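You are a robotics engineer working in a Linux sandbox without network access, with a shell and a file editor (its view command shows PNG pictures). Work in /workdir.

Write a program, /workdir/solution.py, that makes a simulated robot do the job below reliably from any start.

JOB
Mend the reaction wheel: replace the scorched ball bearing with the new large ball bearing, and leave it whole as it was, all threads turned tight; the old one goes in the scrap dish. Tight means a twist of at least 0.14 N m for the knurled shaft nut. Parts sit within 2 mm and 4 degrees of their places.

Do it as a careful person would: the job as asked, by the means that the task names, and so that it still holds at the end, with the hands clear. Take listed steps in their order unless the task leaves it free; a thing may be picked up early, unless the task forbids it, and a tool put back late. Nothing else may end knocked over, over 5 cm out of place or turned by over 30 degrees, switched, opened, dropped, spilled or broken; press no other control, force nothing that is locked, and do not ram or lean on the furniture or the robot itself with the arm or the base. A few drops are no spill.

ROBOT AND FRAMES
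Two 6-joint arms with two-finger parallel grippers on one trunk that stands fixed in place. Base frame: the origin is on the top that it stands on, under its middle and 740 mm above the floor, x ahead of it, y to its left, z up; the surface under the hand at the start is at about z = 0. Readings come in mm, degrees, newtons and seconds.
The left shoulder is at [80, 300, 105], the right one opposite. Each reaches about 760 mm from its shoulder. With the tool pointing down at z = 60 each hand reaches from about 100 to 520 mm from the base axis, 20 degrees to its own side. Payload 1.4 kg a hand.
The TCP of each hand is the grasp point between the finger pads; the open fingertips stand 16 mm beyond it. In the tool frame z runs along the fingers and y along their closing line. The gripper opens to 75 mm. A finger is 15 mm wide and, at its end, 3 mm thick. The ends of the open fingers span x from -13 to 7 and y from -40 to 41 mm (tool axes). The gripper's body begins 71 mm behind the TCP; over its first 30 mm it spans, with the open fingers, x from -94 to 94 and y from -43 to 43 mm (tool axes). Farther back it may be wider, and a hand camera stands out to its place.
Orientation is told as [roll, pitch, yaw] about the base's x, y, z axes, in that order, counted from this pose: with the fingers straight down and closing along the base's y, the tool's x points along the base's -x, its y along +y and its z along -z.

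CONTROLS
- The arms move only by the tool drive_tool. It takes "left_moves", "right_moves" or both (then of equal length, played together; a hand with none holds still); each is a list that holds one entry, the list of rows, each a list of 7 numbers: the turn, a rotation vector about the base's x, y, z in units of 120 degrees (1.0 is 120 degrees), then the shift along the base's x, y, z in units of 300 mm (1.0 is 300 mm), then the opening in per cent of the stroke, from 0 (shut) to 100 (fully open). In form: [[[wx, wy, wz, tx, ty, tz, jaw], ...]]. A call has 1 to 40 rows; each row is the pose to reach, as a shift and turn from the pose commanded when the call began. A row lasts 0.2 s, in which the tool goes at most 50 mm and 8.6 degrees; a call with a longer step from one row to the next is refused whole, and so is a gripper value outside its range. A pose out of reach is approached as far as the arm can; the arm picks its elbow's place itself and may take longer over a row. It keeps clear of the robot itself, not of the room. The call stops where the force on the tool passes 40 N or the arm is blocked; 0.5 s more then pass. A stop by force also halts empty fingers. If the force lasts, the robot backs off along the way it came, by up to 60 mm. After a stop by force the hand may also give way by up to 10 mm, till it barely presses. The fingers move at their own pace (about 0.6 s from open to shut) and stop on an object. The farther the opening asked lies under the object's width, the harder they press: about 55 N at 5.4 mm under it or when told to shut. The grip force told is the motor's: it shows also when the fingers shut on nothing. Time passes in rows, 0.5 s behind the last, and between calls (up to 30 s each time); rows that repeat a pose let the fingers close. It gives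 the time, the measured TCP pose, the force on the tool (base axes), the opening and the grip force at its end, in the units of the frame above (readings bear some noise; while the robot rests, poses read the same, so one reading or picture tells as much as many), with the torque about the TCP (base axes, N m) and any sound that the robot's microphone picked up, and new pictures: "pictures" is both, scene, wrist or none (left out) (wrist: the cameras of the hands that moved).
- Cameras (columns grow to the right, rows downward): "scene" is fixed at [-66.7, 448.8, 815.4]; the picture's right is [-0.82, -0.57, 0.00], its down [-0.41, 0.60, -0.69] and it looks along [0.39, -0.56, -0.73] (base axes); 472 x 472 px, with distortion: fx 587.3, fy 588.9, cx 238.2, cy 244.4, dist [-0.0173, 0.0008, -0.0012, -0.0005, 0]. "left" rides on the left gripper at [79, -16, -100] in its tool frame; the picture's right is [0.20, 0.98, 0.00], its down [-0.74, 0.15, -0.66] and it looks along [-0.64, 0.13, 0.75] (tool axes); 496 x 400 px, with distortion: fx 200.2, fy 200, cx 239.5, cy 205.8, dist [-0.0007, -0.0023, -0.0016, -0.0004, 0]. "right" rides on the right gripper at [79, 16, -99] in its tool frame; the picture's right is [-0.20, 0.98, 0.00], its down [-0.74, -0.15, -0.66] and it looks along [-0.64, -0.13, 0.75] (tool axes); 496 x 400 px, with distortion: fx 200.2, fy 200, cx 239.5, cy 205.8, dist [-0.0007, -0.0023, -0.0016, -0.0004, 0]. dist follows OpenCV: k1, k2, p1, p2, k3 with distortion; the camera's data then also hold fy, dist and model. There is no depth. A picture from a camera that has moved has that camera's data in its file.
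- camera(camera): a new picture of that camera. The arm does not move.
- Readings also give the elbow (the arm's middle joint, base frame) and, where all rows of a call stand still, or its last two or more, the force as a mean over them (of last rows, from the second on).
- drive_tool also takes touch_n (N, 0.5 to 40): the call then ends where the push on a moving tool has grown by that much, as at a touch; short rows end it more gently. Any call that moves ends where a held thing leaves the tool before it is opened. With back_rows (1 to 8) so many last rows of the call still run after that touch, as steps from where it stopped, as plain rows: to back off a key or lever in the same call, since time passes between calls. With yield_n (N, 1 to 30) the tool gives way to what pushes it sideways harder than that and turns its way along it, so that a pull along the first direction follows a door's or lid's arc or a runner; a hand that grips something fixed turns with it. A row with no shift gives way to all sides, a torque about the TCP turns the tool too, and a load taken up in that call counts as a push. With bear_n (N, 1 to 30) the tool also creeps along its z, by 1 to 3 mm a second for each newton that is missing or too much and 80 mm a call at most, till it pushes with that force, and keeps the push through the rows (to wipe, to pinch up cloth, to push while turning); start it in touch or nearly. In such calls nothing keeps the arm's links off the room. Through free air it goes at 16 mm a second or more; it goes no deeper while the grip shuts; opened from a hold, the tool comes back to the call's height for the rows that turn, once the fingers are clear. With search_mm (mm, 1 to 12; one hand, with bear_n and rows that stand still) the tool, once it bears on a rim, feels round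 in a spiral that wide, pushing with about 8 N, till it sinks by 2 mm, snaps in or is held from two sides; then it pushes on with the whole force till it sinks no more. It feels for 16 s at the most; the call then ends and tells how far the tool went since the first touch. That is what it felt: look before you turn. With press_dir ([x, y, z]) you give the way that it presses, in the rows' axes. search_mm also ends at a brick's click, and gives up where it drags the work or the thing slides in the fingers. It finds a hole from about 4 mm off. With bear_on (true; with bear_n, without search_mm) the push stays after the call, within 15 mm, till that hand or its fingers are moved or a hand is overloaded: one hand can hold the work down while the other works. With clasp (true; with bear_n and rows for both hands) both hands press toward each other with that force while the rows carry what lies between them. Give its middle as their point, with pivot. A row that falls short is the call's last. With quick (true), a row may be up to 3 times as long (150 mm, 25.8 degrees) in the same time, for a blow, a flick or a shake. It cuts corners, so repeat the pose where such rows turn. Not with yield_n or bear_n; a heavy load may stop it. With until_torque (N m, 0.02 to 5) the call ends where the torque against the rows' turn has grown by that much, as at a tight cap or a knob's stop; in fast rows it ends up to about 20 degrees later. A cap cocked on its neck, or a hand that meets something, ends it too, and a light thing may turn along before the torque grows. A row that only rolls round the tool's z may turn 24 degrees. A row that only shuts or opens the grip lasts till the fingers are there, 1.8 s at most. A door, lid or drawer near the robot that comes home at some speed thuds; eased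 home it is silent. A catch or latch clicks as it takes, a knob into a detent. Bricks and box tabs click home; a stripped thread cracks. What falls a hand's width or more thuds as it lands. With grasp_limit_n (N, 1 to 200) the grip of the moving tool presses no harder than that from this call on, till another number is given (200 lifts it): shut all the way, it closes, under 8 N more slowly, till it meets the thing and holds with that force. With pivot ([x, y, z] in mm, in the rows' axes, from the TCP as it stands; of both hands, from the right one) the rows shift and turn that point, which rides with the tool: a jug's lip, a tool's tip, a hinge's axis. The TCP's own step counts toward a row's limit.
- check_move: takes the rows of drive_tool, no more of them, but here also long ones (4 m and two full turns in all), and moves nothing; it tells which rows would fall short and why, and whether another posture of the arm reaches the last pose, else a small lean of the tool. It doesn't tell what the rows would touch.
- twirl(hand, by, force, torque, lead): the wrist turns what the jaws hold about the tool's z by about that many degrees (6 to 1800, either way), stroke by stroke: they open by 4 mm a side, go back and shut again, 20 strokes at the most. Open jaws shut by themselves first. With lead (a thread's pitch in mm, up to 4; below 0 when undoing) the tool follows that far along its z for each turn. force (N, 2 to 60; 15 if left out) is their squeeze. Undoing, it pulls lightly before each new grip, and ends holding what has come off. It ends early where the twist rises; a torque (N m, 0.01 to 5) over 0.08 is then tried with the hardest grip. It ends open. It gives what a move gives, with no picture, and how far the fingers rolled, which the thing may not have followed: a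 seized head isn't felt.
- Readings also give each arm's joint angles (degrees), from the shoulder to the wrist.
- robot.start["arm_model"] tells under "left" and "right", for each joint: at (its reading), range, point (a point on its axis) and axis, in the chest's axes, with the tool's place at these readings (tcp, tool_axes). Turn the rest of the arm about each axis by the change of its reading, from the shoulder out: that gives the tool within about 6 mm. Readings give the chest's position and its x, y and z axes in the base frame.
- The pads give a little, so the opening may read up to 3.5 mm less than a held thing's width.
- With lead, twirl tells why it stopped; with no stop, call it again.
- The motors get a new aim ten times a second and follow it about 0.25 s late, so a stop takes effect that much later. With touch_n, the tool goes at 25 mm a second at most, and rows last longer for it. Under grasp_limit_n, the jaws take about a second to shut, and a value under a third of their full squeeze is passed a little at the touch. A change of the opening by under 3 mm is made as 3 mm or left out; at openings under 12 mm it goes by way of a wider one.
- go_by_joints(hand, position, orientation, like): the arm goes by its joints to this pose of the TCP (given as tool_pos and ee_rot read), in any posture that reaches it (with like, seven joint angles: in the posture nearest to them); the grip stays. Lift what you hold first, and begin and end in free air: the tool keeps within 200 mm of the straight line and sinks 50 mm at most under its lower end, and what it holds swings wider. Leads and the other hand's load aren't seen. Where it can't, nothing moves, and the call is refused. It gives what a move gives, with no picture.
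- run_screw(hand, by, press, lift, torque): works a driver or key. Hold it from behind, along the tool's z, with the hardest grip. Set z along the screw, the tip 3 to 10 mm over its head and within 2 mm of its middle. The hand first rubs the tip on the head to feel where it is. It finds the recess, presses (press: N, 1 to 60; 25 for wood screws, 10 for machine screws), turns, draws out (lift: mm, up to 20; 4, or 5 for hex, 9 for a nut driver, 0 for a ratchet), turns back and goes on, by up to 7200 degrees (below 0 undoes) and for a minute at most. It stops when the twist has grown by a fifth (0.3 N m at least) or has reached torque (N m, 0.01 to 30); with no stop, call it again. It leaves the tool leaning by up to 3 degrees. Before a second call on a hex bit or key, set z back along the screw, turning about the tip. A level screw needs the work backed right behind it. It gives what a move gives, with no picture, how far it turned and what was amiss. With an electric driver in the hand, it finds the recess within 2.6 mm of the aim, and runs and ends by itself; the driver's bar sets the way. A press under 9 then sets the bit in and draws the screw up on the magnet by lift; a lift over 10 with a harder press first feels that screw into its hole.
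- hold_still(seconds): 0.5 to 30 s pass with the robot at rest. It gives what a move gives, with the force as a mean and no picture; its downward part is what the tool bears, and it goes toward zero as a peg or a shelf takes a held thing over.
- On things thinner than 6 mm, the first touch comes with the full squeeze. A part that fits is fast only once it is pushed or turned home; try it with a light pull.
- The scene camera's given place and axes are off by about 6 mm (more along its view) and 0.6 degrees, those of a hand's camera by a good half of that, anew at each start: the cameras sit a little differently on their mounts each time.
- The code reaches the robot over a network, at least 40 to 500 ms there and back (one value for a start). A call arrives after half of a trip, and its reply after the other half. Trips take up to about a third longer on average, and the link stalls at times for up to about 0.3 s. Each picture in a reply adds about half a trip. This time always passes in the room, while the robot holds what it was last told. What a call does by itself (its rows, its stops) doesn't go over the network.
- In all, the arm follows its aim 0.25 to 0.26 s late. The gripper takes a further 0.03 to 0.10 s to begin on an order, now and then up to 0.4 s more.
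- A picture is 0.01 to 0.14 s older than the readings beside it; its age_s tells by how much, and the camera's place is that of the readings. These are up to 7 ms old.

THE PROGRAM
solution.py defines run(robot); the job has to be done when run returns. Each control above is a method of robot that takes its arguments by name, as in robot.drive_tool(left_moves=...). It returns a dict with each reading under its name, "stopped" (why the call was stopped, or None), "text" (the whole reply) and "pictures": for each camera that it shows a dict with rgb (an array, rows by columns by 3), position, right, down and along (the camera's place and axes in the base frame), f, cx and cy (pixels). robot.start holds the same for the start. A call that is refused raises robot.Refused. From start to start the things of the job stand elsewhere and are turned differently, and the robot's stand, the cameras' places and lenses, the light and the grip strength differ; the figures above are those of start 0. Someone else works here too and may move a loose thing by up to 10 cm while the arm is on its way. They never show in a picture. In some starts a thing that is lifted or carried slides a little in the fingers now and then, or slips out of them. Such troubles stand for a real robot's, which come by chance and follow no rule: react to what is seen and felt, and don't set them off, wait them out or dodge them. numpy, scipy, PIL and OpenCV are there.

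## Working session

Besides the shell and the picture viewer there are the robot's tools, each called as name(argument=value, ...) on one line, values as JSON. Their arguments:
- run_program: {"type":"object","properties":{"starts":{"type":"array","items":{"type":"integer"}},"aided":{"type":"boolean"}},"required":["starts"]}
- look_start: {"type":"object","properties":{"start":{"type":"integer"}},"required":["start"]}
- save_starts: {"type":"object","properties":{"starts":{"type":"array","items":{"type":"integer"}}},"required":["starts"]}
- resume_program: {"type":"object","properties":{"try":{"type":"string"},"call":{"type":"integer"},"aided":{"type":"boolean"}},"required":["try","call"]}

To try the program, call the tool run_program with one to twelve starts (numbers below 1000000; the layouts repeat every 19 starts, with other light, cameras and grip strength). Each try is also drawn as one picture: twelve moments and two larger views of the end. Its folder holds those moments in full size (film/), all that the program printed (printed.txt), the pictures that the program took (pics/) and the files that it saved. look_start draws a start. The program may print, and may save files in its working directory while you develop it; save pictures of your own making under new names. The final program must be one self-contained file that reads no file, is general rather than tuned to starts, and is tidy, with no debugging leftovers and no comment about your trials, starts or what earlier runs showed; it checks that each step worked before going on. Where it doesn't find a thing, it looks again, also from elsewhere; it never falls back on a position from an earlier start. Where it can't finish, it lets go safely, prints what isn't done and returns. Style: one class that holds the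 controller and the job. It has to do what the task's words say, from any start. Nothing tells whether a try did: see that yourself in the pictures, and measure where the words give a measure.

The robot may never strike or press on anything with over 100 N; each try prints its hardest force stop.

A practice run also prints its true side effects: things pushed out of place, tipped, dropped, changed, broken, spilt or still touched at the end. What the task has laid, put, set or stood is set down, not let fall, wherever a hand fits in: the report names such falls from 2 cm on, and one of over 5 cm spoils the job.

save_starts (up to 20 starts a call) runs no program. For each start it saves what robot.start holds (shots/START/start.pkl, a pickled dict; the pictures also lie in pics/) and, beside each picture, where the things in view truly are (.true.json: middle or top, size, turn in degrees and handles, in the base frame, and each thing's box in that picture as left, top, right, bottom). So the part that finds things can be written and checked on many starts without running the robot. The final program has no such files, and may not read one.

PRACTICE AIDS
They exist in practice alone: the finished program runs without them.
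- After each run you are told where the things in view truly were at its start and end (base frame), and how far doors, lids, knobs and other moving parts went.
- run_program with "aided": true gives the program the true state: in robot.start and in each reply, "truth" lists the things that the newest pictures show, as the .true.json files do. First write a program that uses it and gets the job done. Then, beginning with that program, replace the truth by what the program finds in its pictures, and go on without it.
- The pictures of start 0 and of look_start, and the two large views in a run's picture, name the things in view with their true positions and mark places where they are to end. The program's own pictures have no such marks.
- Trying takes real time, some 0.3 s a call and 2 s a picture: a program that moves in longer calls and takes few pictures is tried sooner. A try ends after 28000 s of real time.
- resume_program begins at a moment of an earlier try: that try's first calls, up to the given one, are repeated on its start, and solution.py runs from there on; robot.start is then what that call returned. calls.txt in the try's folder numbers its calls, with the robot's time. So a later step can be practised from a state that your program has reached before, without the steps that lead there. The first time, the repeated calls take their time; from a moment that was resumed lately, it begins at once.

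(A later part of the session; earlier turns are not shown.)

```bash
cd /workdir/dev; cat p2_eye.py
```

```text
    # ---------------------------------------------------------------- seeing

    def snap(self):
        """The newest picture of the hand's camera, in linear light with the table as white."""
        if self.hand not in self.now['pictures']:
            self.call('camera', camera=self.hand)
        picture = self.now['pictures'].pop(self.hand)
        if self.mount is None:
            axes = np.transpose([picture['right'], picture['down'], picture['along']])
            self.mount = np.linalg.inv(self.read_pose(self.hand)) @ pose(
                picture['position'], Rotation.from_matrix(axes).as_matrix())
        image = (picture['rgb'].astype(np.float32) / 255) ** 2.2
        pixels = image[::4, ::4].reshape(-1, 3)
        light = pixels @ LIGHT
        white = np.median(pixels[light >= np.percentile(light, 75)], axis=0)
        return SimpleNamespace(
            image=image / white, q=self.q, width=self.width, held=self.held,
            matrix=np.array([[picture['f'], 0, picture['cx']],
                             [0, picture.get('fy', picture['f']), picture['cy']], [0, 0, 1]]),
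            dist=np.array(picture.get('dist', np.zeros(5)), float))

    def orient(self, view):
        """Place a view's camera by the arm's model as it stands, and mask the hand in it."""
        view.tool = self.true_chain(view.q)[0]
        view.camera = view.tool @ self.mount
        view.eye = view.camera[:3, 3]
        view.blind = self.shade(view, [carry(view.tool, c) for c in self.hand_pieces(view.width)])
        return view

    @staticmethod
    def hand_pieces(width):
        """Corners of convex pieces that make up the hand, in tool axes."""
        pieces = [box(BODY)]
        for side in (1, -1):
            sections = [box([(x, 7), (side * width / 2, side * (width / 2 + thick)), (z,)])
                        for z, x, thick in FINGER_SECTIONS]
            pieces += [np.vstack(pair) for pair in zip(sections, sections[1:])]
        return pieces

    @staticmethod
    def project(view, points):
        local = (np.asarray(points, float) - view.eye) @ view.camera[:3, :3]
        x, y = np.moveaxis(local[..., :2] / np.maximum(local[..., 2:], 1.0), -1, 0)
        k1, k2, p1, p2, k3 = view.dist
        r = np.minimum(x * x + y * y, 3.5)
        gain = 1 + r * (k1 + r * (k2 + r * k3))
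        bent = np.stack([x * gain + 2 * p1 * x * y + p2 * (r + 2 * x * x),
                         y * gain + p1 * (r + 2 * y * y) + 2 * p2 * x * y], -1)
        return bent * np.diag(view.matrix)[:2] + view.matrix[:2, 2]

    @staticmethod
    def ground(view, pixels, height):
        """Where the rays through pixels meet a level plane; far away for those that rise."""
        flat = cv2.undistortPoints(np.reshape(pixels, (-1, 1, 2)).astype(float), view.matrix,
                                   view.dist)[:, 0]
        rays = np.c_[flat, np.ones(len(flat))] @ view.camera[:3, :3].T
        return view.eye + rays * (height - view.eye[2]) / np.minimum(rays[:, 2:], -1e-3)

    def shade(self, view, pieces, margin=2):
        """A mask of what convex pieces cover in a view."""
        mask = np.zeros(view.image.shape[:2], np.uint8)
        for piece in pieces:
            corners = np.clip(self.project(view, piece), -3e4, 3e4).round().astype(np.int32)
            cv2.fillConvexPoly(mask, cv2.convexHull(corners), 1)
        return cv2.dilate(mask, np.ones((2 * margin + 1,) * 2, np.uint8))

    @staticmethod
    def sample(image, pixels, border=0.0, mode=cv2.INTER_LINEAR):
        grid = pixels.astype(np.float32).reshape(-1, pixels.shape[-2], 2)
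        values = cv2.remap(image, grid, None, mode, borderValue=(border,) * 4)
        return values.reshape(pixels.shape[:-1] + image.shape[2:])

    def hides(self, mask, pixels):
        inner = np.pad(mask[4:-4, 4:-4], 4, constant_values=1)
        return self.sample(inner, pixels, 1, cv2.INTER_NEAREST) > 0

    def trace(self, view, frame, outline):
        """An outline's points in the base frame and in the picture, with its normals there."""
        edges = outline(carry(np.linalg.inv(frame), view.eye))
        points = carry(frame, edges[:, :3])
        pixels = self.project(view, points)
        along = unit(self.project(view, carry(frame, edges[:, :3] + 0.2 * edges[:, 3:])) - pixels)
        return points, pixels, along[:, ::-1] * [-1, 1]

    def scan(self, view, frame, outline, plane, blind, shifts):
        """The one of these shifts that lays an outline on the strongest rising edges."""
        points, _, normals = self.trace(view, frame, outline)
        pixels = self.project(view, points + shifts[:, None])
        smooth = np.sqrt(np.maximum(cv2.GaussianBlur(plane, (0, 0), 0.8), 0) + 0.01)
        rise = self.sample(smooth, pixels + 1.5 * normals) - self.sample(smooth,
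                                                                         pixels - 1.5 * normals)
        scores = (np.clip(rise, -0.1, 0.25) * ~self.hides(blind, pixels)).mean(axis=1)
        return nudge(frame, np.r_[shifts[scores.argmax()], 0, 0, 0]), scores.max()

    def fit(self, view, frame, doubt, outline, plane, blind, is_edge, reaches=(4, 2.5, 1.5, 1.5)):
        """Move a pose till its outline lies on the picture's edges; doubt is its covariance."""
        twist, prior = np.zeros(6), np.linalg.inv(doubt)
        for reach in reaches:
            start = nudge(frame, twist)
            points, pixels, normals = self.trace(view, start, outline)
            steps = np.arange(-reach - 3, reach + 3.01, 0.5)
            across = pixels[:, None] + steps[:, None] * normals[:, None]
            along = (normals[:, ::-1] * [0.7, -0.7])[:, None]
            values = sum(self.sample(plane, across + k * along, mode=cv2.INTER_CUBIC)
                         for k in (-1, 0, 1)) / 3
            slope = ndimage.gaussian_filter1d(values, 1.5, axis=1, order=1)
            rows, peak = np.arange(len(points)), slope[:, 6:-6].argmax(axis=1) + 6
            a, b, c = (slope[rows, peak + k] for k in (-1, 0, 1))
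            offset = steps[peak] + 0.25 * (a - c) / np.minimum(a - 2 * b + c, -1e-9)
            shown = ~self.hides(blind, pixels)
            good = shown & (b >= a) & (b >= c) & is_edge(values[rows, peak - 4],
                                                         values[rows, peak + 4])
            pull = np.stack([((self.project(view, points + 0.05 * axis) - pixels) * normals).sum(1)
                             for axis in np.eye(3)], -1) / 0.05
            jacobian = np.c_[pull, np.radians(np.cross(points - start[:3, 3], pull))][good]
            offset, change = offset[good], np.zeros(6)
            for loose in (4, 2, 1, 1, 1):
                miss = offset - jacobian @ change
                weight = 1 / (0.3 ** 2 * (1 + (miss / (0.2 * reach * loose)) ** 2))
                known = jacobian.T @ (jacobian * weight[:, None]) + prior
                change = np.linalg.solve(known, jacobian.T @ (weight * offset) - prior @ twist)
            twist = twist + change
        count = int((np.abs(offset - jacobian @ change) < 0.5).sum())
        return SimpleNamespace(pose=nudge(frame, twist), doubt=np.linalg.inv(known), count=count,
                               share=count / max(shown.sum(), 1))

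    def fit_fingers(self, view):
        """Find the camera's true place on the hand from the fingers' outlines."""
        edges = []
        for side in (1, -1):
            corners = (FINGER_EDGE + [0, view.width / 2, 0]) * [1, side, 1]
            corners[-1] = corners[-2] + 0.65 * (corners[-1] - corners[-2])
            for start, end, count in zip(corners, corners[1:], (12, 3, 2, 8, 8)):
                edges.append(stroke(start, end, count) * [1, 1, 1, -side, -side, -side])
        edges = np.vstack(edges)
        self.orient(view)
        plane, blind = view.image @ LIGHT, np.zeros_like(view.blind)
        shifts = box([np.arange(-14, 14.1)] * 2 + [(-6, 0, 6)]) @ view.camera[:3, :3].T
        rough = self.scan(view, view.tool, lambda eye: edges, plane, blind, shifts)[0]
        found = self.fit(view, rough, np.diag([25.0] * 3 + [1e-4] * 3), lambda eye: edges, plane,
                         blind, lambda low, high: (low < 0.35 * high) & (high > 0.2))
        return carry(np.linalg.inv(view.tool), found.pose[:3, 3]), found.count

    @staticmethod
    def jig_outline(eye):
        edges = []
        for start, end in zip(PLATE, np.roll(PLATE, -1, axis=0)):
            faces_eye = (start + end) @ (eye[:2] - start) > 0
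            height = 0 if faces_eye else PLATE_TOP
            edges += [stroke([*a, height], [*b, height], 20) for a, b in
                      ((start, start + 0.55 * (end - start)), (start + 0.45 * (end - start), end))]
        for start, end, count in zip(LABEL, np.roll(LABEL, -1, axis=0), (3, 30, 3, 30)):
            edges.append(stroke([*start, PLATE_TOP + 0.2], [*end, PLATE_TOP + 0.2], count))
        return np.vstack(edges)

    @staticmethod
    def part_outline(name, eye):
        """The round edges of a part that show to an eye at that place in the part's frame."""
        part, edges = PARTS[name], []
        face = -1 if part.under and eye[2] < part.top / 2 else 1
        for height, radius, side in part.rings if face > 0 else part.under:
            points = ring(height if face > 0 else part.top - height, radius, side * face)
            normals = UP + part.slope * unit(points[:, :3] * [1, 1, 0])
            facing = ((eye - points[:, :3]) * normals).sum(axis=1)
            edges.append(points[facing >= min(facing.max(), 0)] if part.slope else points)
        if part.lip and (face < 0 or not part.under):
            points = ring(0, part.lip, -face)
            edges.append(points[((eye - points[:, :3]) * unit(points[:, :3])).sum(axis=1) > 35])
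        return np.vstack(edges)

    def on_shaft(self, name, height=None):
        """A part's pose in the wheel: at a height over its seat, or where it is known to be."""
        return self.jig @ pose(UP * (PARTS[name].seat + (self.stack[name] if height is None
                                                          else height)))

    def behind_load(self, view):
        """A mask of what the hand and its load hide."""
        if not view.held:
            return view.blind
        load = carry(view.tool @ view.held.pose, solid(PARTS[view.held.name].profile))
        return view.blind | self.shade(view, [load], 3)

    def fit_jig(self, view, reaches=(6, 3, 2, 1.5)):
        """Fit the jig's plate and label; also give the fit's slope along the unknowns."""
        self.orient(view)
        pieces = [carry(self.jig, solid(TRAY))]
        pieces += [carry(self.on_shaft(name), solid(PARTS[name].profile)) for name in self.stack]
        lever = np.eye(6)
        lever[:3, 3:] = np.radians(np.cross(np.eye(3), self.jig[:3, 3] - view.tool[:3, 3])).T
        hand = np.c_[self.true_chain(view.q)[1], np.kron(np.eye(2), view.tool[:3, :3]), np.eye(6)]
        slope = np.c_[-lever @ hand, np.eye(6)[:, [0, 1, 5]]]
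        found = self.fit(view, self.jig, slope @ self.doubt @ slope.T, self.jig_outline,
                         view.image @ LIGHT, self.behind_load(view) | self.shade(view, pieces, 3),
                         lambda low, high: (low < 0.12 * high) & (high > 0.2), reaches)
        return found, slope

    def register(self, view, reaches=(6, 3, 2, 1.5)):
        """Correct the arm's model by the jig in a view; tell whether the jig was seen."""
        keep = np.ones(21)
        keep[12:18] = np.exp(-np.abs(view.q - self.q_seen).max() / 40)
        drift = (1 - keep[12] ** 2) * np.square([1] * 3 + [0.3] * 3)
        self.error *= keep
        self.doubt *= np.outer(keep, keep)
        self.doubt[12:18, 12:18] += np.diag(drift + np.square([0.3] * 3 + [0.1] * 3))
        self.q_seen = view.q
        found, slope = self.fit_jig(view, reaches)
        view.registered = found.count >= 30 and found.share > 0.45
        if view.registered:
            before = slope @ self.doubt @ slope.T
            gain = self.doubt @ slope.T @ np.linalg.inv(before)
            seen = np.linalg.inv(view.tool) @ found.pose
            for _ in range(3):
                self.error += gain @ gap(self.true_chain(view.q)[0] @ seen, self.jig)
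            self.doubt += gain @ (found.doubt - before) @ gain.T
            self.orient(view)
        return view.registered

    def look(self):
        view = self.snap()
        self.register(view)
        return view

    def scan_part(self, view, name, frame, shifts):
        return self.scan(view, frame, partial(self.part_outline, name),
                         view.image @ PARTS[name].channel, view.blind, shifts)

    def refit(self, view, name, frame, doubt):
        part = PARTS[name]
        found = self.fit(view, frame, doubt, partial(self.part_outline, name),
                         view.image @ part.channel, view.blind,
                         lambda low, high: high - low > part.step)
        found.good = found.count >= 14 and found.share > 0.35
        return found

    def fit_part(self, view, name, frame, spread, span=0):
        """Fit a part near a pose; spread: its doubt sideways, in height and in tilt."""
        if span:
            steps = np.arange(-span, span + 0.1, max(0.8, span / 25))
            frame = self.scan_part(view, name, frame, box([steps, steps, [0]]))[0]
        side, height, tilt = spread
        axes = linalg.block_diag(np.eye(3), frame[:3, :3])
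        doubt = axes @ np.diag(np.square([side, side, height, tilt, tilt, 0.01])) @ axes.T
        return self.refit(view, name, frame, doubt)

    def nut_hole(self, view, frame):
        """The middle of the dark hole in the nut's top, taken to be at that pose's height."""
        edges, plane = ring(*PARTS['nut'].rings[0]), view.image @ LIGHT
        steps = np.arange(-4, 4.1, 0.5)
        frame = self.scan(view, frame, lambda eye: edges, plane, view.blind,
                          box([steps, steps, [0]]))[0]
        found = self.fit(view, frame, np.diag(np.square([2, 2] + [0.01] * 4)), lambda eye: edges,
                         plane, view.blind, lambda low, high: low < 0.7 * high, (2, 1.5))
        return carry(found.pose, UP * PARTS['nut'].top) if found.count >= 12 else None

    def nut_height(self, view, guess):
        """The nut's height over its seat, or None if it is not seen on the shaft's axis."""
        hole = self.nut_hole(view, self.on_shaft('nut', guess))
        if hole is None:
            return None
        ray, aside = hole - view.eye, (hole - self.jig[:3, 3])[:2]
        back = aside @ ray[:2] / (ray[:2] @ ray[:2])
        return guess - back * ray[2] if np.linalg.norm(aside - back * ray[:2]) < 0.9 else None

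    def shaft_height(self, view, name):
        """How far over its seat a view shows a part on the shaft, or None if it isn't there."""
        if name == 'nut':
            heights = [self.nut_height(view, guess) for guess in (2, 6)]
            return next((height for height in heights if height is not None), None)
        shifts = box([[0], [0], np.arange(-2, SHAFT_TIP - PARTS[name].seat, 0.8)])
        frame = self.scan_part(view, name, self.on_shaft(name, 0), shifts)[0]
        found = self.fit_part(view, name, frame, (0.3, 2, 1.5))
        if not found.good or np.linalg.norm(found.pose[:2, 3] - self.jig[:2, 3]) > 4:
            return None
        rim = carry(found.pose, circle(*PARTS[name].profile[0]))[:, 2]
        return max(rim.mean(), rim.max() - 1.5) - PARTS[name].seat

    def blobs(self, view, colour, height):
        """The outlines of all patches of a colour, as points on a level plane."""
        mask = colour(*np.moveaxis(cv2.GaussianBlur(view.image, (0, 0), 0.6), -1, 0))
        mask = cv2.morphologyEx((mask & (view.blind == 0)).astype(np.uint8), cv2.MORPH_CLOSE,
                                np.ones((3, 3), np.uint8))
        for contour in cv2.findContours(mask, cv2.RETR_EXTERNAL, cv2.CHAIN_APPROX_NONE)[0]:
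            if len(contour) >= 6:
                points = self.ground(view, contour, height)[:, :2]
                if np.linalg.norm(points - self.column, axis=1).max() < 780:
                    yield points.astype(np.float32)

    def patches(self, view, name):
        """The middles of patches that may be a part's face, at the height that this has upright."""
        (_, inner, _), (height, outer, _) = PARTS[name].rings
        for points in self.blobs(view, PARTS[name].colour, height):
            middle, size = cv2.minEnclosingCircle(points)
            ray = np.r_[middle, height] - view.eye
            if (0.65 * inner < size < 2.4 * (inner if name == 'nut' else outer)
                    and ray @ view.camera[:3, 2] > 30 and np.linalg.norm(ray) < 480):
                yield np.r_[middle, height]

    def colours(self, view, frame, height, radius):
        """The colours round a circle on a part, as far as they show."""
        pixels = self.project(view, carry(frame, circle(height, radius, 24)))[None]
        return self.sample(view.image, pixels)[~self.hides(view.blind, pixels)]

    def looks_like(self, view, name, frame):
        """Whether the face between a part's rings has the looks that it should have."""
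        part = PARTS[name]
        (high, inner, _), (low, outer, _) = part.rings
        if part.under and carry(np.linalg.inv(frame), view.eye)[2] < part.top / 2:
            high = low = part.top - high
        if name != 'nut':
            face = self.colours(view, frame, (high + low) / 2, (inner + outer) / 2)
            return len(face) > 8 and part.colour(*face.T).mean() > 0.4
        hole, face, rim = (self.colours(view, frame, high, radius) for radius in (2, 6.3, 10))
        return (min(map(len, (hole, face, rim))) > 12 and hole.mean() < 0.4 * face.mean()
                and face.std() < 0.3 * face.mean() and np.ptp(rim.mean(axis=0)) < 0.3 * rim.mean())

    def shows_collar(self, view, frame):
        """Whether the nut's face in view has the dark crescent that its collar casts."""
        eye = carry(np.linalg.inv(frame), view.eye)
        rays = unit(circle(0, 1, 24))
        rays = rays[rays @ unit(eye * [1, 1, 0]) > 0.6]
        points = rays * np.arange(6.5, 11.6, 0.5)[:, None, None] + UP * 14 * (eye[2] > 7)
        light = self.sample(view.image @ LIGHT, self.project(view, carry(frame, points)))
        return np.median(light.min(axis=0) / (light[0] + 1e-3)) < 0.72

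    def sightings(self, view, name):
        """Fits of a part in a view: as it lay before, and upright on the table at each patch."""
        starts = [self.places[name]] if name in self.places else []
        starts += [pose(middle * [1, 1, 0]) for middle in self.patches(view, name)
                   if not self.on_jig(middle, 0)]
        fits = [self.fit_part(view, name, start, (4, 2.5, 0.3), 7 + PARTS[name].rings[1][1] / 2)
                for start in starts if (start[:3, 3] - view.eye) @ view.camera[:3, 2] > 30]
        return [found for found in fits if found.count >= 22 and found.share > 0.42
                and self.looks_like(view, name, found.pose)]

    def lies(self, name, eye, ray):
        """All poses in which a dropped part may show a face along a ray."""
        part = PARTS[name]
        height = part.rings[1][0]
        for tilt, count in TILTS if part.under else TILTS[:3]:
            for direction in np.arange(count) * 360 / count:
                axes = turn(turn(UP * direction)[:, 0] * tilt)
                level = height * axes[2, 2] + part.radius * np.sin(np.radians(tilt))
                for ledge in (0, *LEDGES) if angle(axes[:, 2], -ray) < 72 else ():
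                    face = eye + ray * (ledge + level - eye[2]) / ray[2]
                    central = np.linalg.norm((face - self.jig[:3, 3])[:2]) < part.radius + 57
                    if (not self.on_jig(face, -10) if ledge == 0 else
                            self.on_jig(face, 10) if ledge == LEDGES[0] else central):
                        yield pose(face - height * axes[:, 2], axes)

    def guesses(self, view, name):
        """Fits of a part in a view, however it may lie; the best come first."""
        steps = np.arange(-4, 4.1) * PARTS[name].radius / 15
        shifts, fits = box([steps, steps, [0]]) @ view.camera[:3, :3].T, []
        for middle in self.patches(view, name):
            tries = [self.scan_part(view, name, frame, shifts)
                     for frame in self.lies(name, view.eye, middle - view.eye)
                     if frame[0, 3] < self.jig[0, 3] + LEAFLET_GAP]
            for frame, _ in sorted(tries, key=lambda pair: -pair[1])[:4]:
                found = self.fit_part(view, name, frame, (5, 6, 10))
                if name == 'nut' and self.shows_collar(view, found.pose):
                    found = self.fit_part(view, name, turned_over(name, found.pose), (5, 6, 10))
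                if found.count >= 20 and found.good and self.looks_like(view, name, found.pose):
                    fits.append(found)
        return sorted(fits, key=lambda found: -found.count)

    def agreed_pose(self, views, name):
        """The pose of a part that fits several views best, or None if none fits two of them."""
        options = []
        for found in (found for view in views for found in self.guesses(view, name)[:6]):
            counts = []
            for view in views * 2:
                found = self.refit(view, name, found.pose, found.doubt + 0.3 * np.eye(6))
                counts.append(found.count * (found.good
                                             and self.looks_like(view, name, found.pose)))
            if np.count_nonzero(counts[len(views):]) >= 2:
                options.append((sum(counts[len(views):]), found.pose))
        return max(options, key=lambda option: option[0], default=(0, None))[1]

    def on_jig(self, point, margin):
        local = carry(np.linalg.inv(self.jig), [*point[:2], 0])[:2]
        return bool(np.all(np.abs(local) < PLATE.max(axis=0) + margin))

    def see_dish(self, view):
        """The scrap dish's pose as fitted in a view, or None."""
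        def outline(eye):
            return silhouette(box(DISH.spans), eye)

        plane, blind, fits = view.image @ NOT_RED, self.behind_load(view), []
        steps = np.arange(-24, 24.1, 3)
        for points in self.blobs(view, DISH.colour, DISH.top / 2):
            middle, sides, _ = cv2.minAreaRect(points)
            if 50 < max(sides) < 220:
                rough = max((self.scan(view, pose([*middle, 0], turn(UP * yaw)), outline, plane,
                                       blind, box([steps, steps, [0]]))
                             for yaw in range(0, 180, 8)), key=lambda pair: pair[1])[0]
                fits.append(self.fit(view, rough, np.diag(np.square([6, 6, 2.5, 0.3, 0.3, 6])),
                                     outline, plane, blind, lambda low, high: low < 0.6 * high,
                                     WIDE_REACHES))
        return max((found for found in fits if found.count >= 30 and found.share > 0.35),
                   key=lambda found: found.count, default=None)

    def find_jig(self, view):
        """Look for the jig under each blue patch of the cover's size, at any turn."""
        self.orient(view)
        cover, best = PARTS['cover'], (45, None)
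        plane = view.image @ LIGHT
        steps = np.arange(-24, 24.1, 3)
        for points in self.blobs(view, is_blue, cover.seat + cover.rings[-1][0]):
            middle, size = cv2.minEnclosingCircle(points)
            if not 40 < size < 95:
                continue
            tries = [self.scan(view, pose([*middle, 0], turn(UP * yaw)), self.jig_outline, plane,
                               view.blind, box([steps, steps, [0]])) for yaw in range(-180, 180, 5)]
            for frame, _ in sorted(tries, key=lambda pair: -pair[1])[:6]:
                self.error[18:] = [*frame[:2, 3], gap(frame, np.eye(4))[5]]
                count = self.fit_jig(view, WIDE_REACHES)[0].count
                if count > best[0]:
                    best = (count, self.error[18:].copy())
        return best

    def clear_table(self, views):
        """A grid of table points, and how far each is from all that isn't plain, bare table."""
        grid = box([np.arange(0, 700, 5), np.arange(-750, 750, 5), [0]])
        clear = np.zeros(len(grid), bool)
        for view in views:
            light = np.log(cv2.GaussianBlur(view.image @ LIGHT, (0, 0), 1) + 0.01)
            rough = cv2.morphologyEx(light, cv2.MORPH_GRADIENT, np.ones((3, 3), np.uint8))
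            tint = np.ptp(cv2.blur(view.image, (3, 3)), axis=2)
            taken = (light < np.log(0.4)) | (rough > 0.1) | (tint > 0.16) | (view.blind > 0)
            pixels = self.project(view, grid).reshape(300, -1, 2)
            clear |= (~self.hides(taken.astype(np.uint8), pixels).ravel()
                      & (np.linalg.norm(grid - view.eye, axis=1) < 600))
        room = ndimage.distance_transform_edt(np.pad(clear.reshape(300, -1), 1))[1:-1, 1:-1]
        return grid, 5 * room.ravel()
```

```bash
cd /workdir/dev; cat p3_hand.py p4_job.py
```

```text
    # ---------------------------------------------------------------- reaching and carrying

    @staticmethod
    def grip_of(name, lean=0.0):
        """An upright part's pose in tool axes when it is gripped with the hand leaning outward."""
        axes = leaning(lean)
        toe = ((PAD_MIDDLE - FINGER_EDGE[1:3]) @ axes[:, 2]).max()
        return pose(PAD_MIDDLE - axes[:, 2] * (PARTS[name].toe + toe), axes)

    @staticmethod
    def lean_in(grip):
        """The outward lean of the hand that stands a gripped part upright."""
        return np.degrees(np.arctan2(-grip[0, 2], -grip[2, 2]))

    def stance(self):
        """A grip whose foot is under the held part when that is as upright as it can be put."""
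        part, grip = PARTS[self.held.name], self.held.pose
        lean = np.clip(self.lean_in(grip), *PUT_LEANS)
        axes = turn([0, lean - self.lean_in(grip), 0]) @ grip[:3, :3]
        middle = carry(grip, UP * part.top / 2)
        points = np.vstack([carry(grip, solid(part.profile)), *self.hand_pieces(self.width)[1:]])
        return pose(middle + axes[:, 2] * ((points - middle) @ axes[:, 2]).min(), axes)

    def hand_for(self, foot, grip, yaw=0.0):
        """The hand's pose that stands a gripped part upright at foot."""
        axes = turn(UP * (self.bearing_of(foot) + yaw)) @ DOWN
        axes = tilt_to(axes @ grip[:3, 2], UP) @ axes
        return pose(foot - axes @ grip[:3, 3], axes)

    def eased(self, goal, pivot):
        """A pose of the hand, tipped outward about a point no more than the arm needs."""
        axis = -turn(UP * self.bearing_of(pivot))[:, 1]
        for tip in range(0, 66, 2):
            tipped = about(pivot, turn(axis * tip)) @ goal
            if self.joints_for(tipped) is not None:
                return tipped
        raise RuntimeError('a place is out of reach')

    def reach(self, foot, grip, yaw=0.0):
        return self.eased(self.hand_for(foot, grip, yaw), foot)

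    def raised(self, goal, height):
        goal = pose(UP * height) @ goal
        return self.eased(goal, carry(goal, self.held.pose[:3, 3] if self.held else [0, 0, 0]))

    def yaw_of(self, grip):
        """How far the hand is rolled from facing away from the arm's column."""
        heading = turn(-UP * self.bearing_of(carry(self.tool, grip[:3, 3]))) @ self.tool[:3, 1]
        return np.degrees(np.arctan2(-heading[0], heading[1]))

    def obstacles(self, skip=None):
        """Upright cylinders (x, y, radius, top) round all that the hand has to keep off."""
        mast = self.now['chest position'][:2]
        cylinders = [(*mast, 48, 85), (*mast, 28, 900), (*self.column, 62, 900),
                     (self.column[0], -self.column[1], 62, 900), *self.wall]
        cylinders += [(*self.jig[:2, 3], radius, height) for height, radius in TRAY]
        cylinders += [(*carry(self.jig, [*corner * 0.6, 0])[:2], 46, 12) for corner in PLATE]
        cylinders += [(*snag[:2], 50, 95) for snag in self.snags]
        stands = {**self.places, **{name: self.on_shaft(name) for name in self.stack}}
        stands.pop(skip, None)
        for name, frame in stands.items():
            if name == 'dish':
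                cylinders += [(*carry(frame, [x, y, 0])[:2], 25, DISH.top)
                              for x in (-35, 0, 35) for y in (-20, 20)]
                continue
            for height, radius in PARTS[name].profile:
                rim = carry(frame, circle(height, radius, 8))
                cylinders.append((*rim.mean(axis=0)[:2], radius, rim[:, 2].max()))
        return np.array(cylinders)

    def hand_points(self, width):
        """Points all over the hand and its load, in tool axes."""
        pieces = self.hand_pieces(width) + [box(CAMERA_BODY)]
        points = [(piece[:, None] + share * (piece - piece[:, None])).reshape(-1, 3)
                  for piece in pieces for share in (0.25, 0.5)]
        if self.held:
            points.append(carry(self.held.pose, solid(PARTS[self.held.name].profile[:2])[::4]))
        return np.unique(np.vstack(points).round(1), axis=0)

    @staticmethod
    def clearances(goal, points, obstacles):
        """How far points in tool axes stay from each of the obstacles."""
        points = carry(goal, points)
        aside = np.linalg.norm(points[:, None, :2] - obstacles[:, :2], axis=2) - obstacles[:, 2]
        return np.maximum(aside, points[:, 2:] - obstacles[:, 3]).min(axis=0)

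    def route(self, goal):
        """Poses up, across and down to a goal. A load is kept as low as is safe."""
        move, points = gap(goal, self.tool), self.hand_points(max(self.jaw, self.width))
        if np.linalg.norm(move[:2]) < 12 and np.linalg.norm(move[3:]) < 15:
            return [goal]
        obstacles, options = self.obstacles(), []
        obstacles = obstacles[obstacles[:, 3] < 500]
        for level in (46 if self.held else 96) + np.arange(0, 73, 12):
            lifts = [level - carry(end, points)[:, 2].min() for end in (self.tool, goal)]
            start = self.raised(self.tool, lifts[0]) if lifts[0] > 3 else self.tool
            end = self.raised(goal, lifts[1]) if lifts[1] > 0 else goal
            ends = (self.solve(start, self.q)[0], self.joints_for(end, SLACK))
            room = min(self.clearances(self.true_chain(self.between(*ends, share))[0], points,
                                       obstacles).min() for share in np.linspace(0.08, 0.92, 12))
            options.append((room - level / 12,
                            [start] * int(lifts[0] > 3) + [end] + [goal] * int(lifts[1] > 0)))
            if room > 9:
                return options[-1][1]
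        return max(options, key=lambda option: option[0])[1]

    def travel(self, foot, grip, yaw=0.0):
        self.go(*self.route(self.reach(foot, grip, yaw)), pictures='wrist')

    def rise(self, height):
        """Go straight up, leaning outward where the arm needs that."""
        self.go(self.raised(self.tool, height), speed=100, free=False, pictures='wrist')

    def align(self, goal_in, side, height=None, tries=4):
        """Look and correct until the hand is at the pose that goal_in reads from the view."""
        for attempt in range(tries + 1):
            goal = goal_in(self.look())
            miss = gap(goal, self.tool)
            worst = max(np.linalg.norm(miss[:2]) / side, abs(miss[2]) / (height or 1.2 * side),
                        np.linalg.norm(miss[3:5]) / max(side, 1.2))
            if worst < 1 + 0.2 * attempt or attempt == tries:
                return
            self.go(goal, pictures='wrist')

    def grasp(self, name, frame, squeeze=200):
        """Shut the fingers on a part that stands at frame."""
        self.set_jaw(0, grasp_limit_n=squeeze)
        if not -4 < self.width - PARTS[name].width < 1.5:
            raise RuntimeError('the %s could not be gripped' % name)
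        self.held = SimpleNamespace(name=name, pose=np.linalg.inv(self.tool) @ frame)

    def release(self, spare=12):
        name, self.held = self.held.name, None
        self.set_jaw(PARTS[name].width + spare)

    def load_foot(self):
        return carry(self.tool, self.held.pose[:3, 3])

    def gauge(self, view, spread=(1.5, 1.5, 1.5)):
        """Measure how the held part sits, also if it has slid or swung between the pads."""
        name, frame = self.held.name, view.tool @ self.held.pose
        steps = np.arange(-10, 10.1)
        shifts = box([steps, [0], steps + 3]) @ view.tool[:3, :3].T
        swings = [about(PAD_MIDDLE, turn([0, swing, 0])) for swing in range(-24, 25, 6)]
        slid = max((self.scan_part(view, name, view.tool @ swing @ self.held.pose, shifts)
                    for swing in swings), key=lambda pair: pair[1])[0]
        found = self.fit_part(view, name, frame, spread, 4)
        other = self.fit_part(view, name, slid, (2, 2, 4))
        if other.count > 1.3 * found.count + 3:
            found = other
        if found.good:
            self.held.pose = np.linalg.inv(view.tool) @ found.pose

    # ---------------------------------------------------------------- finding things

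    def stand(self, direction, distance, height, lean):
        """A pose to look from; the direction counts toward the robot's middle."""
        place = self.around(direction * self.inward, distance, height)
        return self.reach(place, pose([0, 0, 0], leaning(lean)))

    def overlook(self, stand):
        self.go(stand, jaw=None if self.held else 75, pictures='wrist')
        return self.snap()

    def find_wheel(self, hand):
        """Sweep the table with one hand's camera; give the views if they show the wheel."""
        self.learn_arm('right' if hand == 'left' else 'left')
        self.go(self.stand(-48, 227, 185, 10))
        self.learn_arm(hand)
        views = [self.overlook(self.stand(direction, *HIGH_STAND))
                 for direction in (-28, 0, 30, 55, 80)]
        fits = [self.fit_fingers(view) for view in views]
        most = max(count for _, count in fits)
        if most < 30:
            raise RuntimeError('the camera does not show the fingers')
        self.mount[:3, 3] -= np.median([shift for shift, count in fits if count > 0.8 * most], 0)
        tries = [self.find_jig(view) for view in views]
        for direction in (68, 42, 15):
            if any(place is not None for _, place in tries):
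                break
            views.append(self.overlook(self.stand(direction, *SEARCH_STANDS[1])))
            tries.append(self.find_jig(views[-1]))
        best = int(np.argmax([count for count, _ in tries]))
        if tries[best][1] is None:
            return []
        self.error[18:] = tries[best][1]
        for view in [views[best]] + views[:best] + views[best + 1:]:
            self.register(view, WIDE_REACHES)
        return [self.orient(view) for view in views]

    def survey(self):
        """Find the wheel and choose the hand for it; then the dish, the bearing and bare table."""
        views = self.find_wheel('left')
        if not views or self.jig[1, 3] < -40:
            views = self.find_wheel('right')
        if not views:
            raise RuntimeError('the wheel was not found')
        self.grid, self.room = self.clear_table(views)
        for name in ('dish', 'new bearing'):
            self.note(views, name)
        self.map_wall()
        for name in {'dish', 'new bearing'} - set(self.places):
            self.search(name)
        self.map_wall()

    def map_wall(self):
        """Take the far edge of the bare table as the foot of the leaflet, which leans back."""
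        taken = (self.room == 0) & (self.grid[:, 0] > self.jig[0, 3] + 95)
        for name, frame in {'wheel': self.jig, **self.places}.items():
            size = {'wheel': 125, 'dish': 100}.get(name, 50)
            taken &= np.linalg.norm(self.grid - frame[:3, 3], axis=1) > size
        feet = [self.grid[taken & (self.grid[:, 1] == y)][:1, :2] for y in range(-600, 601, 30)]
        self.wall = [(x + depth + 18, y, 18, 30 + 2.5 * depth)
                     for x, y in np.vstack(feet) for depth in (0, 30, 60, 90)]

    def note(self, views, name):
        """Take a thing's place from the fit that is best and that most other fits agree with."""
        if name == 'dish':
            seen = [found for found in map(self.see_dish, views) if found]
        else:
            seen = [found for view in views for found in self.sightings(view, name)]

        def support(found):
            return found.count + sum(other.count for other in seen if np.linalg.norm(
                other.pose[:2, 3] - found.pose[:2, 3]) < 20)

        if seen:
            self.places[name] = max(seen, key=support).pose
        return bool(seen)

    def forget(self, name):
        if name in self.places:
            self.lost_at[name] = self.places.pop(name)[:3, 3]

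    def views_round(self, point):
        """Views of a point from three sides, with the fingertips as close over it as is safe."""
        obstacles, points, views = self.obstacles(), self.hand_points(75), []
        self.jaw = 75
        for yaw in (-60, 0, 60, 30, -30, 90, -90):
            goals = (self.hand_for(point + UP * height, pose(UP * 16, leaning(lean)), yaw)
                     for height in (35, 55, 75, 95) for lean in (25, 12, 38, 0))
            for goal in goals:
                if (self.joints_for(goal) is not None
                        and self.clearances(goal, points, obstacles).min() > 15):
                    self.go(*self.route(goal), pictures='wrist')
                    views.append(self.look())
                    break
            if len(views) == 3:
                break
        return views

    def inspect(self, name, point):
        """Find out whether and how a part lies near a point."""
        part = PARTS[name]
        for _ in range(3):
            frame = self.agreed_pose(self.views_round(point + UP * part.top), name)
            self.places.pop(name, None)
            if frame is None:
                return False
            if name != 'nut' and frame[2, 2] < 0:
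                frame = turned_over(name, frame)
            self.places[name], before, point = frame, point, self.footing(name, frame)
            if np.linalg.norm((point - before)[:2]) < 50:
                break
        return True

    def search(self, name):
        """Look for a thing from above: first round where it was last, then all over the table."""
        self.forget(name)
        last, tried = self.lost_at.get(name, self.jig[:3, 3]) * [1, 1, 0], []
        if name != 'dish' and self.inspect(name, last):
            return
        stands = [self.stand(direction, *row)
                  for row in SEARCH_STANDS for direction in range(-46, 91, 17)]
        stands.sort(key=lambda stand: np.linalg.norm((carry(stand, [-15, 0, 100]) - last)[:2]))
        obstacles, points = self.obstacles(), self.hand_points(self.jaw)
        for stand in stands:
            if self.clearances(stand, points, obstacles).min() < 15:
                continue
            self.go(*self.route(stand), pictures='wrist')
            view = self.look()
            if name == 'dish':
                if self.note([view], name):
                    return
                continue
            for point in (self.footing(name, found.pose) for found in self.guesses(view, name)[:3]):
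                if all(np.linalg.norm((point - other)[:2]) > 25 for other in tried):
                    tried.append(point)
                    if self.inspect(name, point):
                        return
        raise RuntimeError('the %s was not found' % name)

    # ---------------------------------------------------------------- on the table

    @staticmethod
    def footing(name, frame):
        """Where an upright part would stand to be gripped at the same point as one at this pose."""
        core = UP * (PARTS[name].toe + 4.5)
        return carry(frame, core) - core

    @staticmethod
    def askew(frame):
        return abs(frame[2, 2]) < np.cos(np.radians(9))

    def hold_for(self, name, frame):
        """The yaw and the grip that take a part so that it can be stood upright, with most room."""
        foot, options = self.footing(name, frame), []
        obstacles, points = self.obstacles(name), self.hand_points(PARTS[name].width + 20)
        yaws = np.arange(-105, 106, 15)
        if self.askew(frame):
            across = np.degrees(np.arctan2(frame[1, 2], frame[0, 2])) - self.bearing_of(foot)
            yaws = (across + np.array([0, 180])) % 360 - 180
        for lean in PICK_LEANS:
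            grip = self.grip_of(name, lean)
            for yaw in yaws:
                goals = [self.hand_for(foot + UP * height, grip, yaw) for height in (0, 30)]
                needed = self.lean_in(np.linalg.inv(goals[0]) @ frame)
                room = self.clearances(goals[0], points, obstacles)
                cost = (abs(needed) + abs(needed - np.clip(needed, *PUT_LEANS)) + abs(yaw) / 10
                        + (np.maximum(15 - room, 0) + 4 * np.maximum(3 - room, 0)).sum())
                options.append((cost, goals, yaw, grip))
        for _, goals, yaw, grip in sorted(options, key=lambda option: option[0]):
            if all(self.joints_for(goal) is not None for goal in goals):
                return yaw, grip
        raise RuntimeError('the %s is out of reach' % name)

    def hover(self, name):
        """Bring the open fingers over a loose part; give the yaw and the grip that take it."""
        part = PARTS[name]
        for _ in range(4):
            if name not in self.places:
                self.search(name)
            frame = self.places[name]
            yaw, grip = self.hold_for(name, frame)
            self.jaw = part.width + 20
            self.travel(self.footing(name, frame) + UP * (part.top - part.toe + 24), grip, yaw)
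            view = self.look()
            if self.askew(frame):
                return yaw, grip
            if not self.note([view], name):
                self.forget(name)
            elif np.linalg.norm(gap(self.places[name], frame)[:3]) < 12:
                return yaw, grip
        raise RuntimeError('the %s was not found from near by' % name)

    def pick_up(self, name):
        yaw, grip = self.hover(name)

        def goal_in(view):
            found = self.fit_part(view, name, self.places[name], (2, 1.5, 0.3), 4)
            if found.good:
                self.places[name] = found.pose
            elif not self.askew(self.places[name]):
                raise RuntimeError('the %s is no longer under the hand' % name)
            return self.hand_for(self.footing(name, self.places[name]), grip, yaw)

        foot = self.footing(name, self.places[name])
        above = PARTS[name].top - PARTS[name].toe + 10
        self.go(*[self.hand_for(foot + UP * height, grip, yaw) for height in (above, 0.5)],
                speed=70, pictures='wrist')
        self.align(goal_in, 1.3, 1.1)
        frame = self.places[name]
        self.forget(name)
        self.grasp(name, frame)
        self.rise(18)
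        self.gauge(self.look())

    def fetch(self, name):
        """Take a loose part; till it sits straight in the fingers, stand it up and take it anew."""
        for _ in range(6):
            self.pick_up(name)
            if -7 < self.lean_in(self.held.pose) < (9 if name == 'nut' else 39):
                return
            self.set_down()
        raise RuntimeError('the %s could not be stood upright' % name)

    def parking_spot(self, name):
        """A bare place near the wheel where the hand can stand a part and take it up again."""
        radius, wheel = PARTS[name].radius, self.jig[:3, 3]
        distance = np.linalg.norm(self.grid[:, :2] - self.column, axis=1)
        spare = self.room - radius - 22
        for other, frame in self.places.items():
            size = 70 if other == 'dish' else PARTS[other].radius
            apart = 70 if 'cover' in (name, other) else 55
            spare = np.minimum(spare, np.linalg.norm(self.grid - frame[:3, 3], axis=1)
                               - radius - size - apart)
        for snag in self.snags:
            spare = np.minimum(spare, np.linalg.norm((self.grid - snag)[:, :2], axis=1) - 130)
        cost = (np.linalg.norm(self.grid - wheel, axis=1) + 12 * np.maximum(-spare, 0)
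                + 3 * np.maximum(np.abs(distance - 290) - 70, 0)
                + 1.5 * np.maximum(self.grid[:, 0] - wheel[0] - 20, 0)
                + 0.6 * np.maximum((wheel[1] - self.grid[:, 1]) * np.sign(self.column[1]) + 60, 0))
        obstacles, points = self.obstacles(), self.hand_points(PARTS[name].width + 14)
        stance = self.stance()
        for index in np.argsort(cost)[:3000:3]:
            goal = self.hand_for(self.grid[index], stance)
            if (self.clearances(goal, points, obstacles).min() > 8
                    and self.joints_for(goal) is not None):
                return self.grid[index]
        raise RuntimeError('there is no room to put the %s down' % name)

    def set_down(self):
        """Stand the held part on a bare place: lower it till the table bears it, and let go."""
        name = self.held.name
        part, spot = PARTS[name], self.parking_spot(name)
        self.travel(spot + UP * 16, self.stance())
        self.gauge(self.look())
        stance = self.stance()
        for depth in (0, 4, 8):
            self.go(self.reach(spot - UP * depth, stance), speed=30, free=False,
                    push=-part.weight - 1)
            foot = carry(self.tool, stance[:3, 3])
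            if foot[2] > -depth - 1:
                break
        self.places[name] = pose(foot * [1, 1, 0])
        if angle(self.held.pose[:3, 2], stance[:3, 2]) > 25:
            self.forget(name)
        self.release()
        self.rise(part.top - part.toe + 16)

    def scrap(self, name):
        """Lay a part in the dish, and see it lying there."""
        if not self.held and name not in self.stack and self.lies_in_dish(name):
            return
        self.take(name)
        for _ in range(4):
            foot = self.places['dish'][:3, 3] * [1, 1, 0]
            self.travel(foot + UP * 52, self.held.pose)
            view = self.look()
            self.gauge(view)
            if not self.note([view], 'dish'):
                self.search('dish')
            elif np.linalg.norm(self.places['dish'][:2, 3] - foot[:2]) < 25:
                break
        else:
            raise RuntimeError('the dish was not found from near by')
        foot, grip = carry(self.places['dish'], UP * DISH.floor), self.held.pose
        points = np.vstack([carry(grip, solid(PARTS[name].profile)),
                            *self.hand_pieces(self.width)[1:]])
        lift = foot[2] - carry(self.reach(foot, grip), points)[:, 2].min()
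        self.go(*[self.reach(foot + UP * (lift + height), grip) for height in (28, 2)], speed=60)
        if self.load_foot()[2] > foot[2] + lift + 5:
            self.go(self.reach(foot + UP * lift, grip), speed=30, free=False)
        self.places[name] = pose([*self.load_foot()[:2], foot[2]])
        self.release(8)
        if not self.lies_in_dish(name):
            raise RuntimeError('the %s is not seen in the dish' % name)

    def lies_in_dish(self, name):
        """Look whether a part has the dish's colour all round it."""
        if name not in self.places:
            self.search(name)
        if self.on_jig(self.places[name][:3, 3], 20):
            return False
        self.travel(self.places[name][:3, 3] * [1, 1, 0] + UP * 56, self.grip_of(name))
        return self.in_dish(self.look(), name)

    def in_dish(self, view, name):
        hulls = [cv2.convexHull(points) for points in self.blobs(view, DISH.colour, DISH.floor)]
        circles = map(cv2.minEnclosingCircle, self.blobs(view, PARTS[name].colour, DISH.floor))
        return any(11 < size < 40 and cv2.pointPolygonTest(hull, middle, True) > size / 2 + 4
                   for middle, size in circles for hull in hulls)
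```

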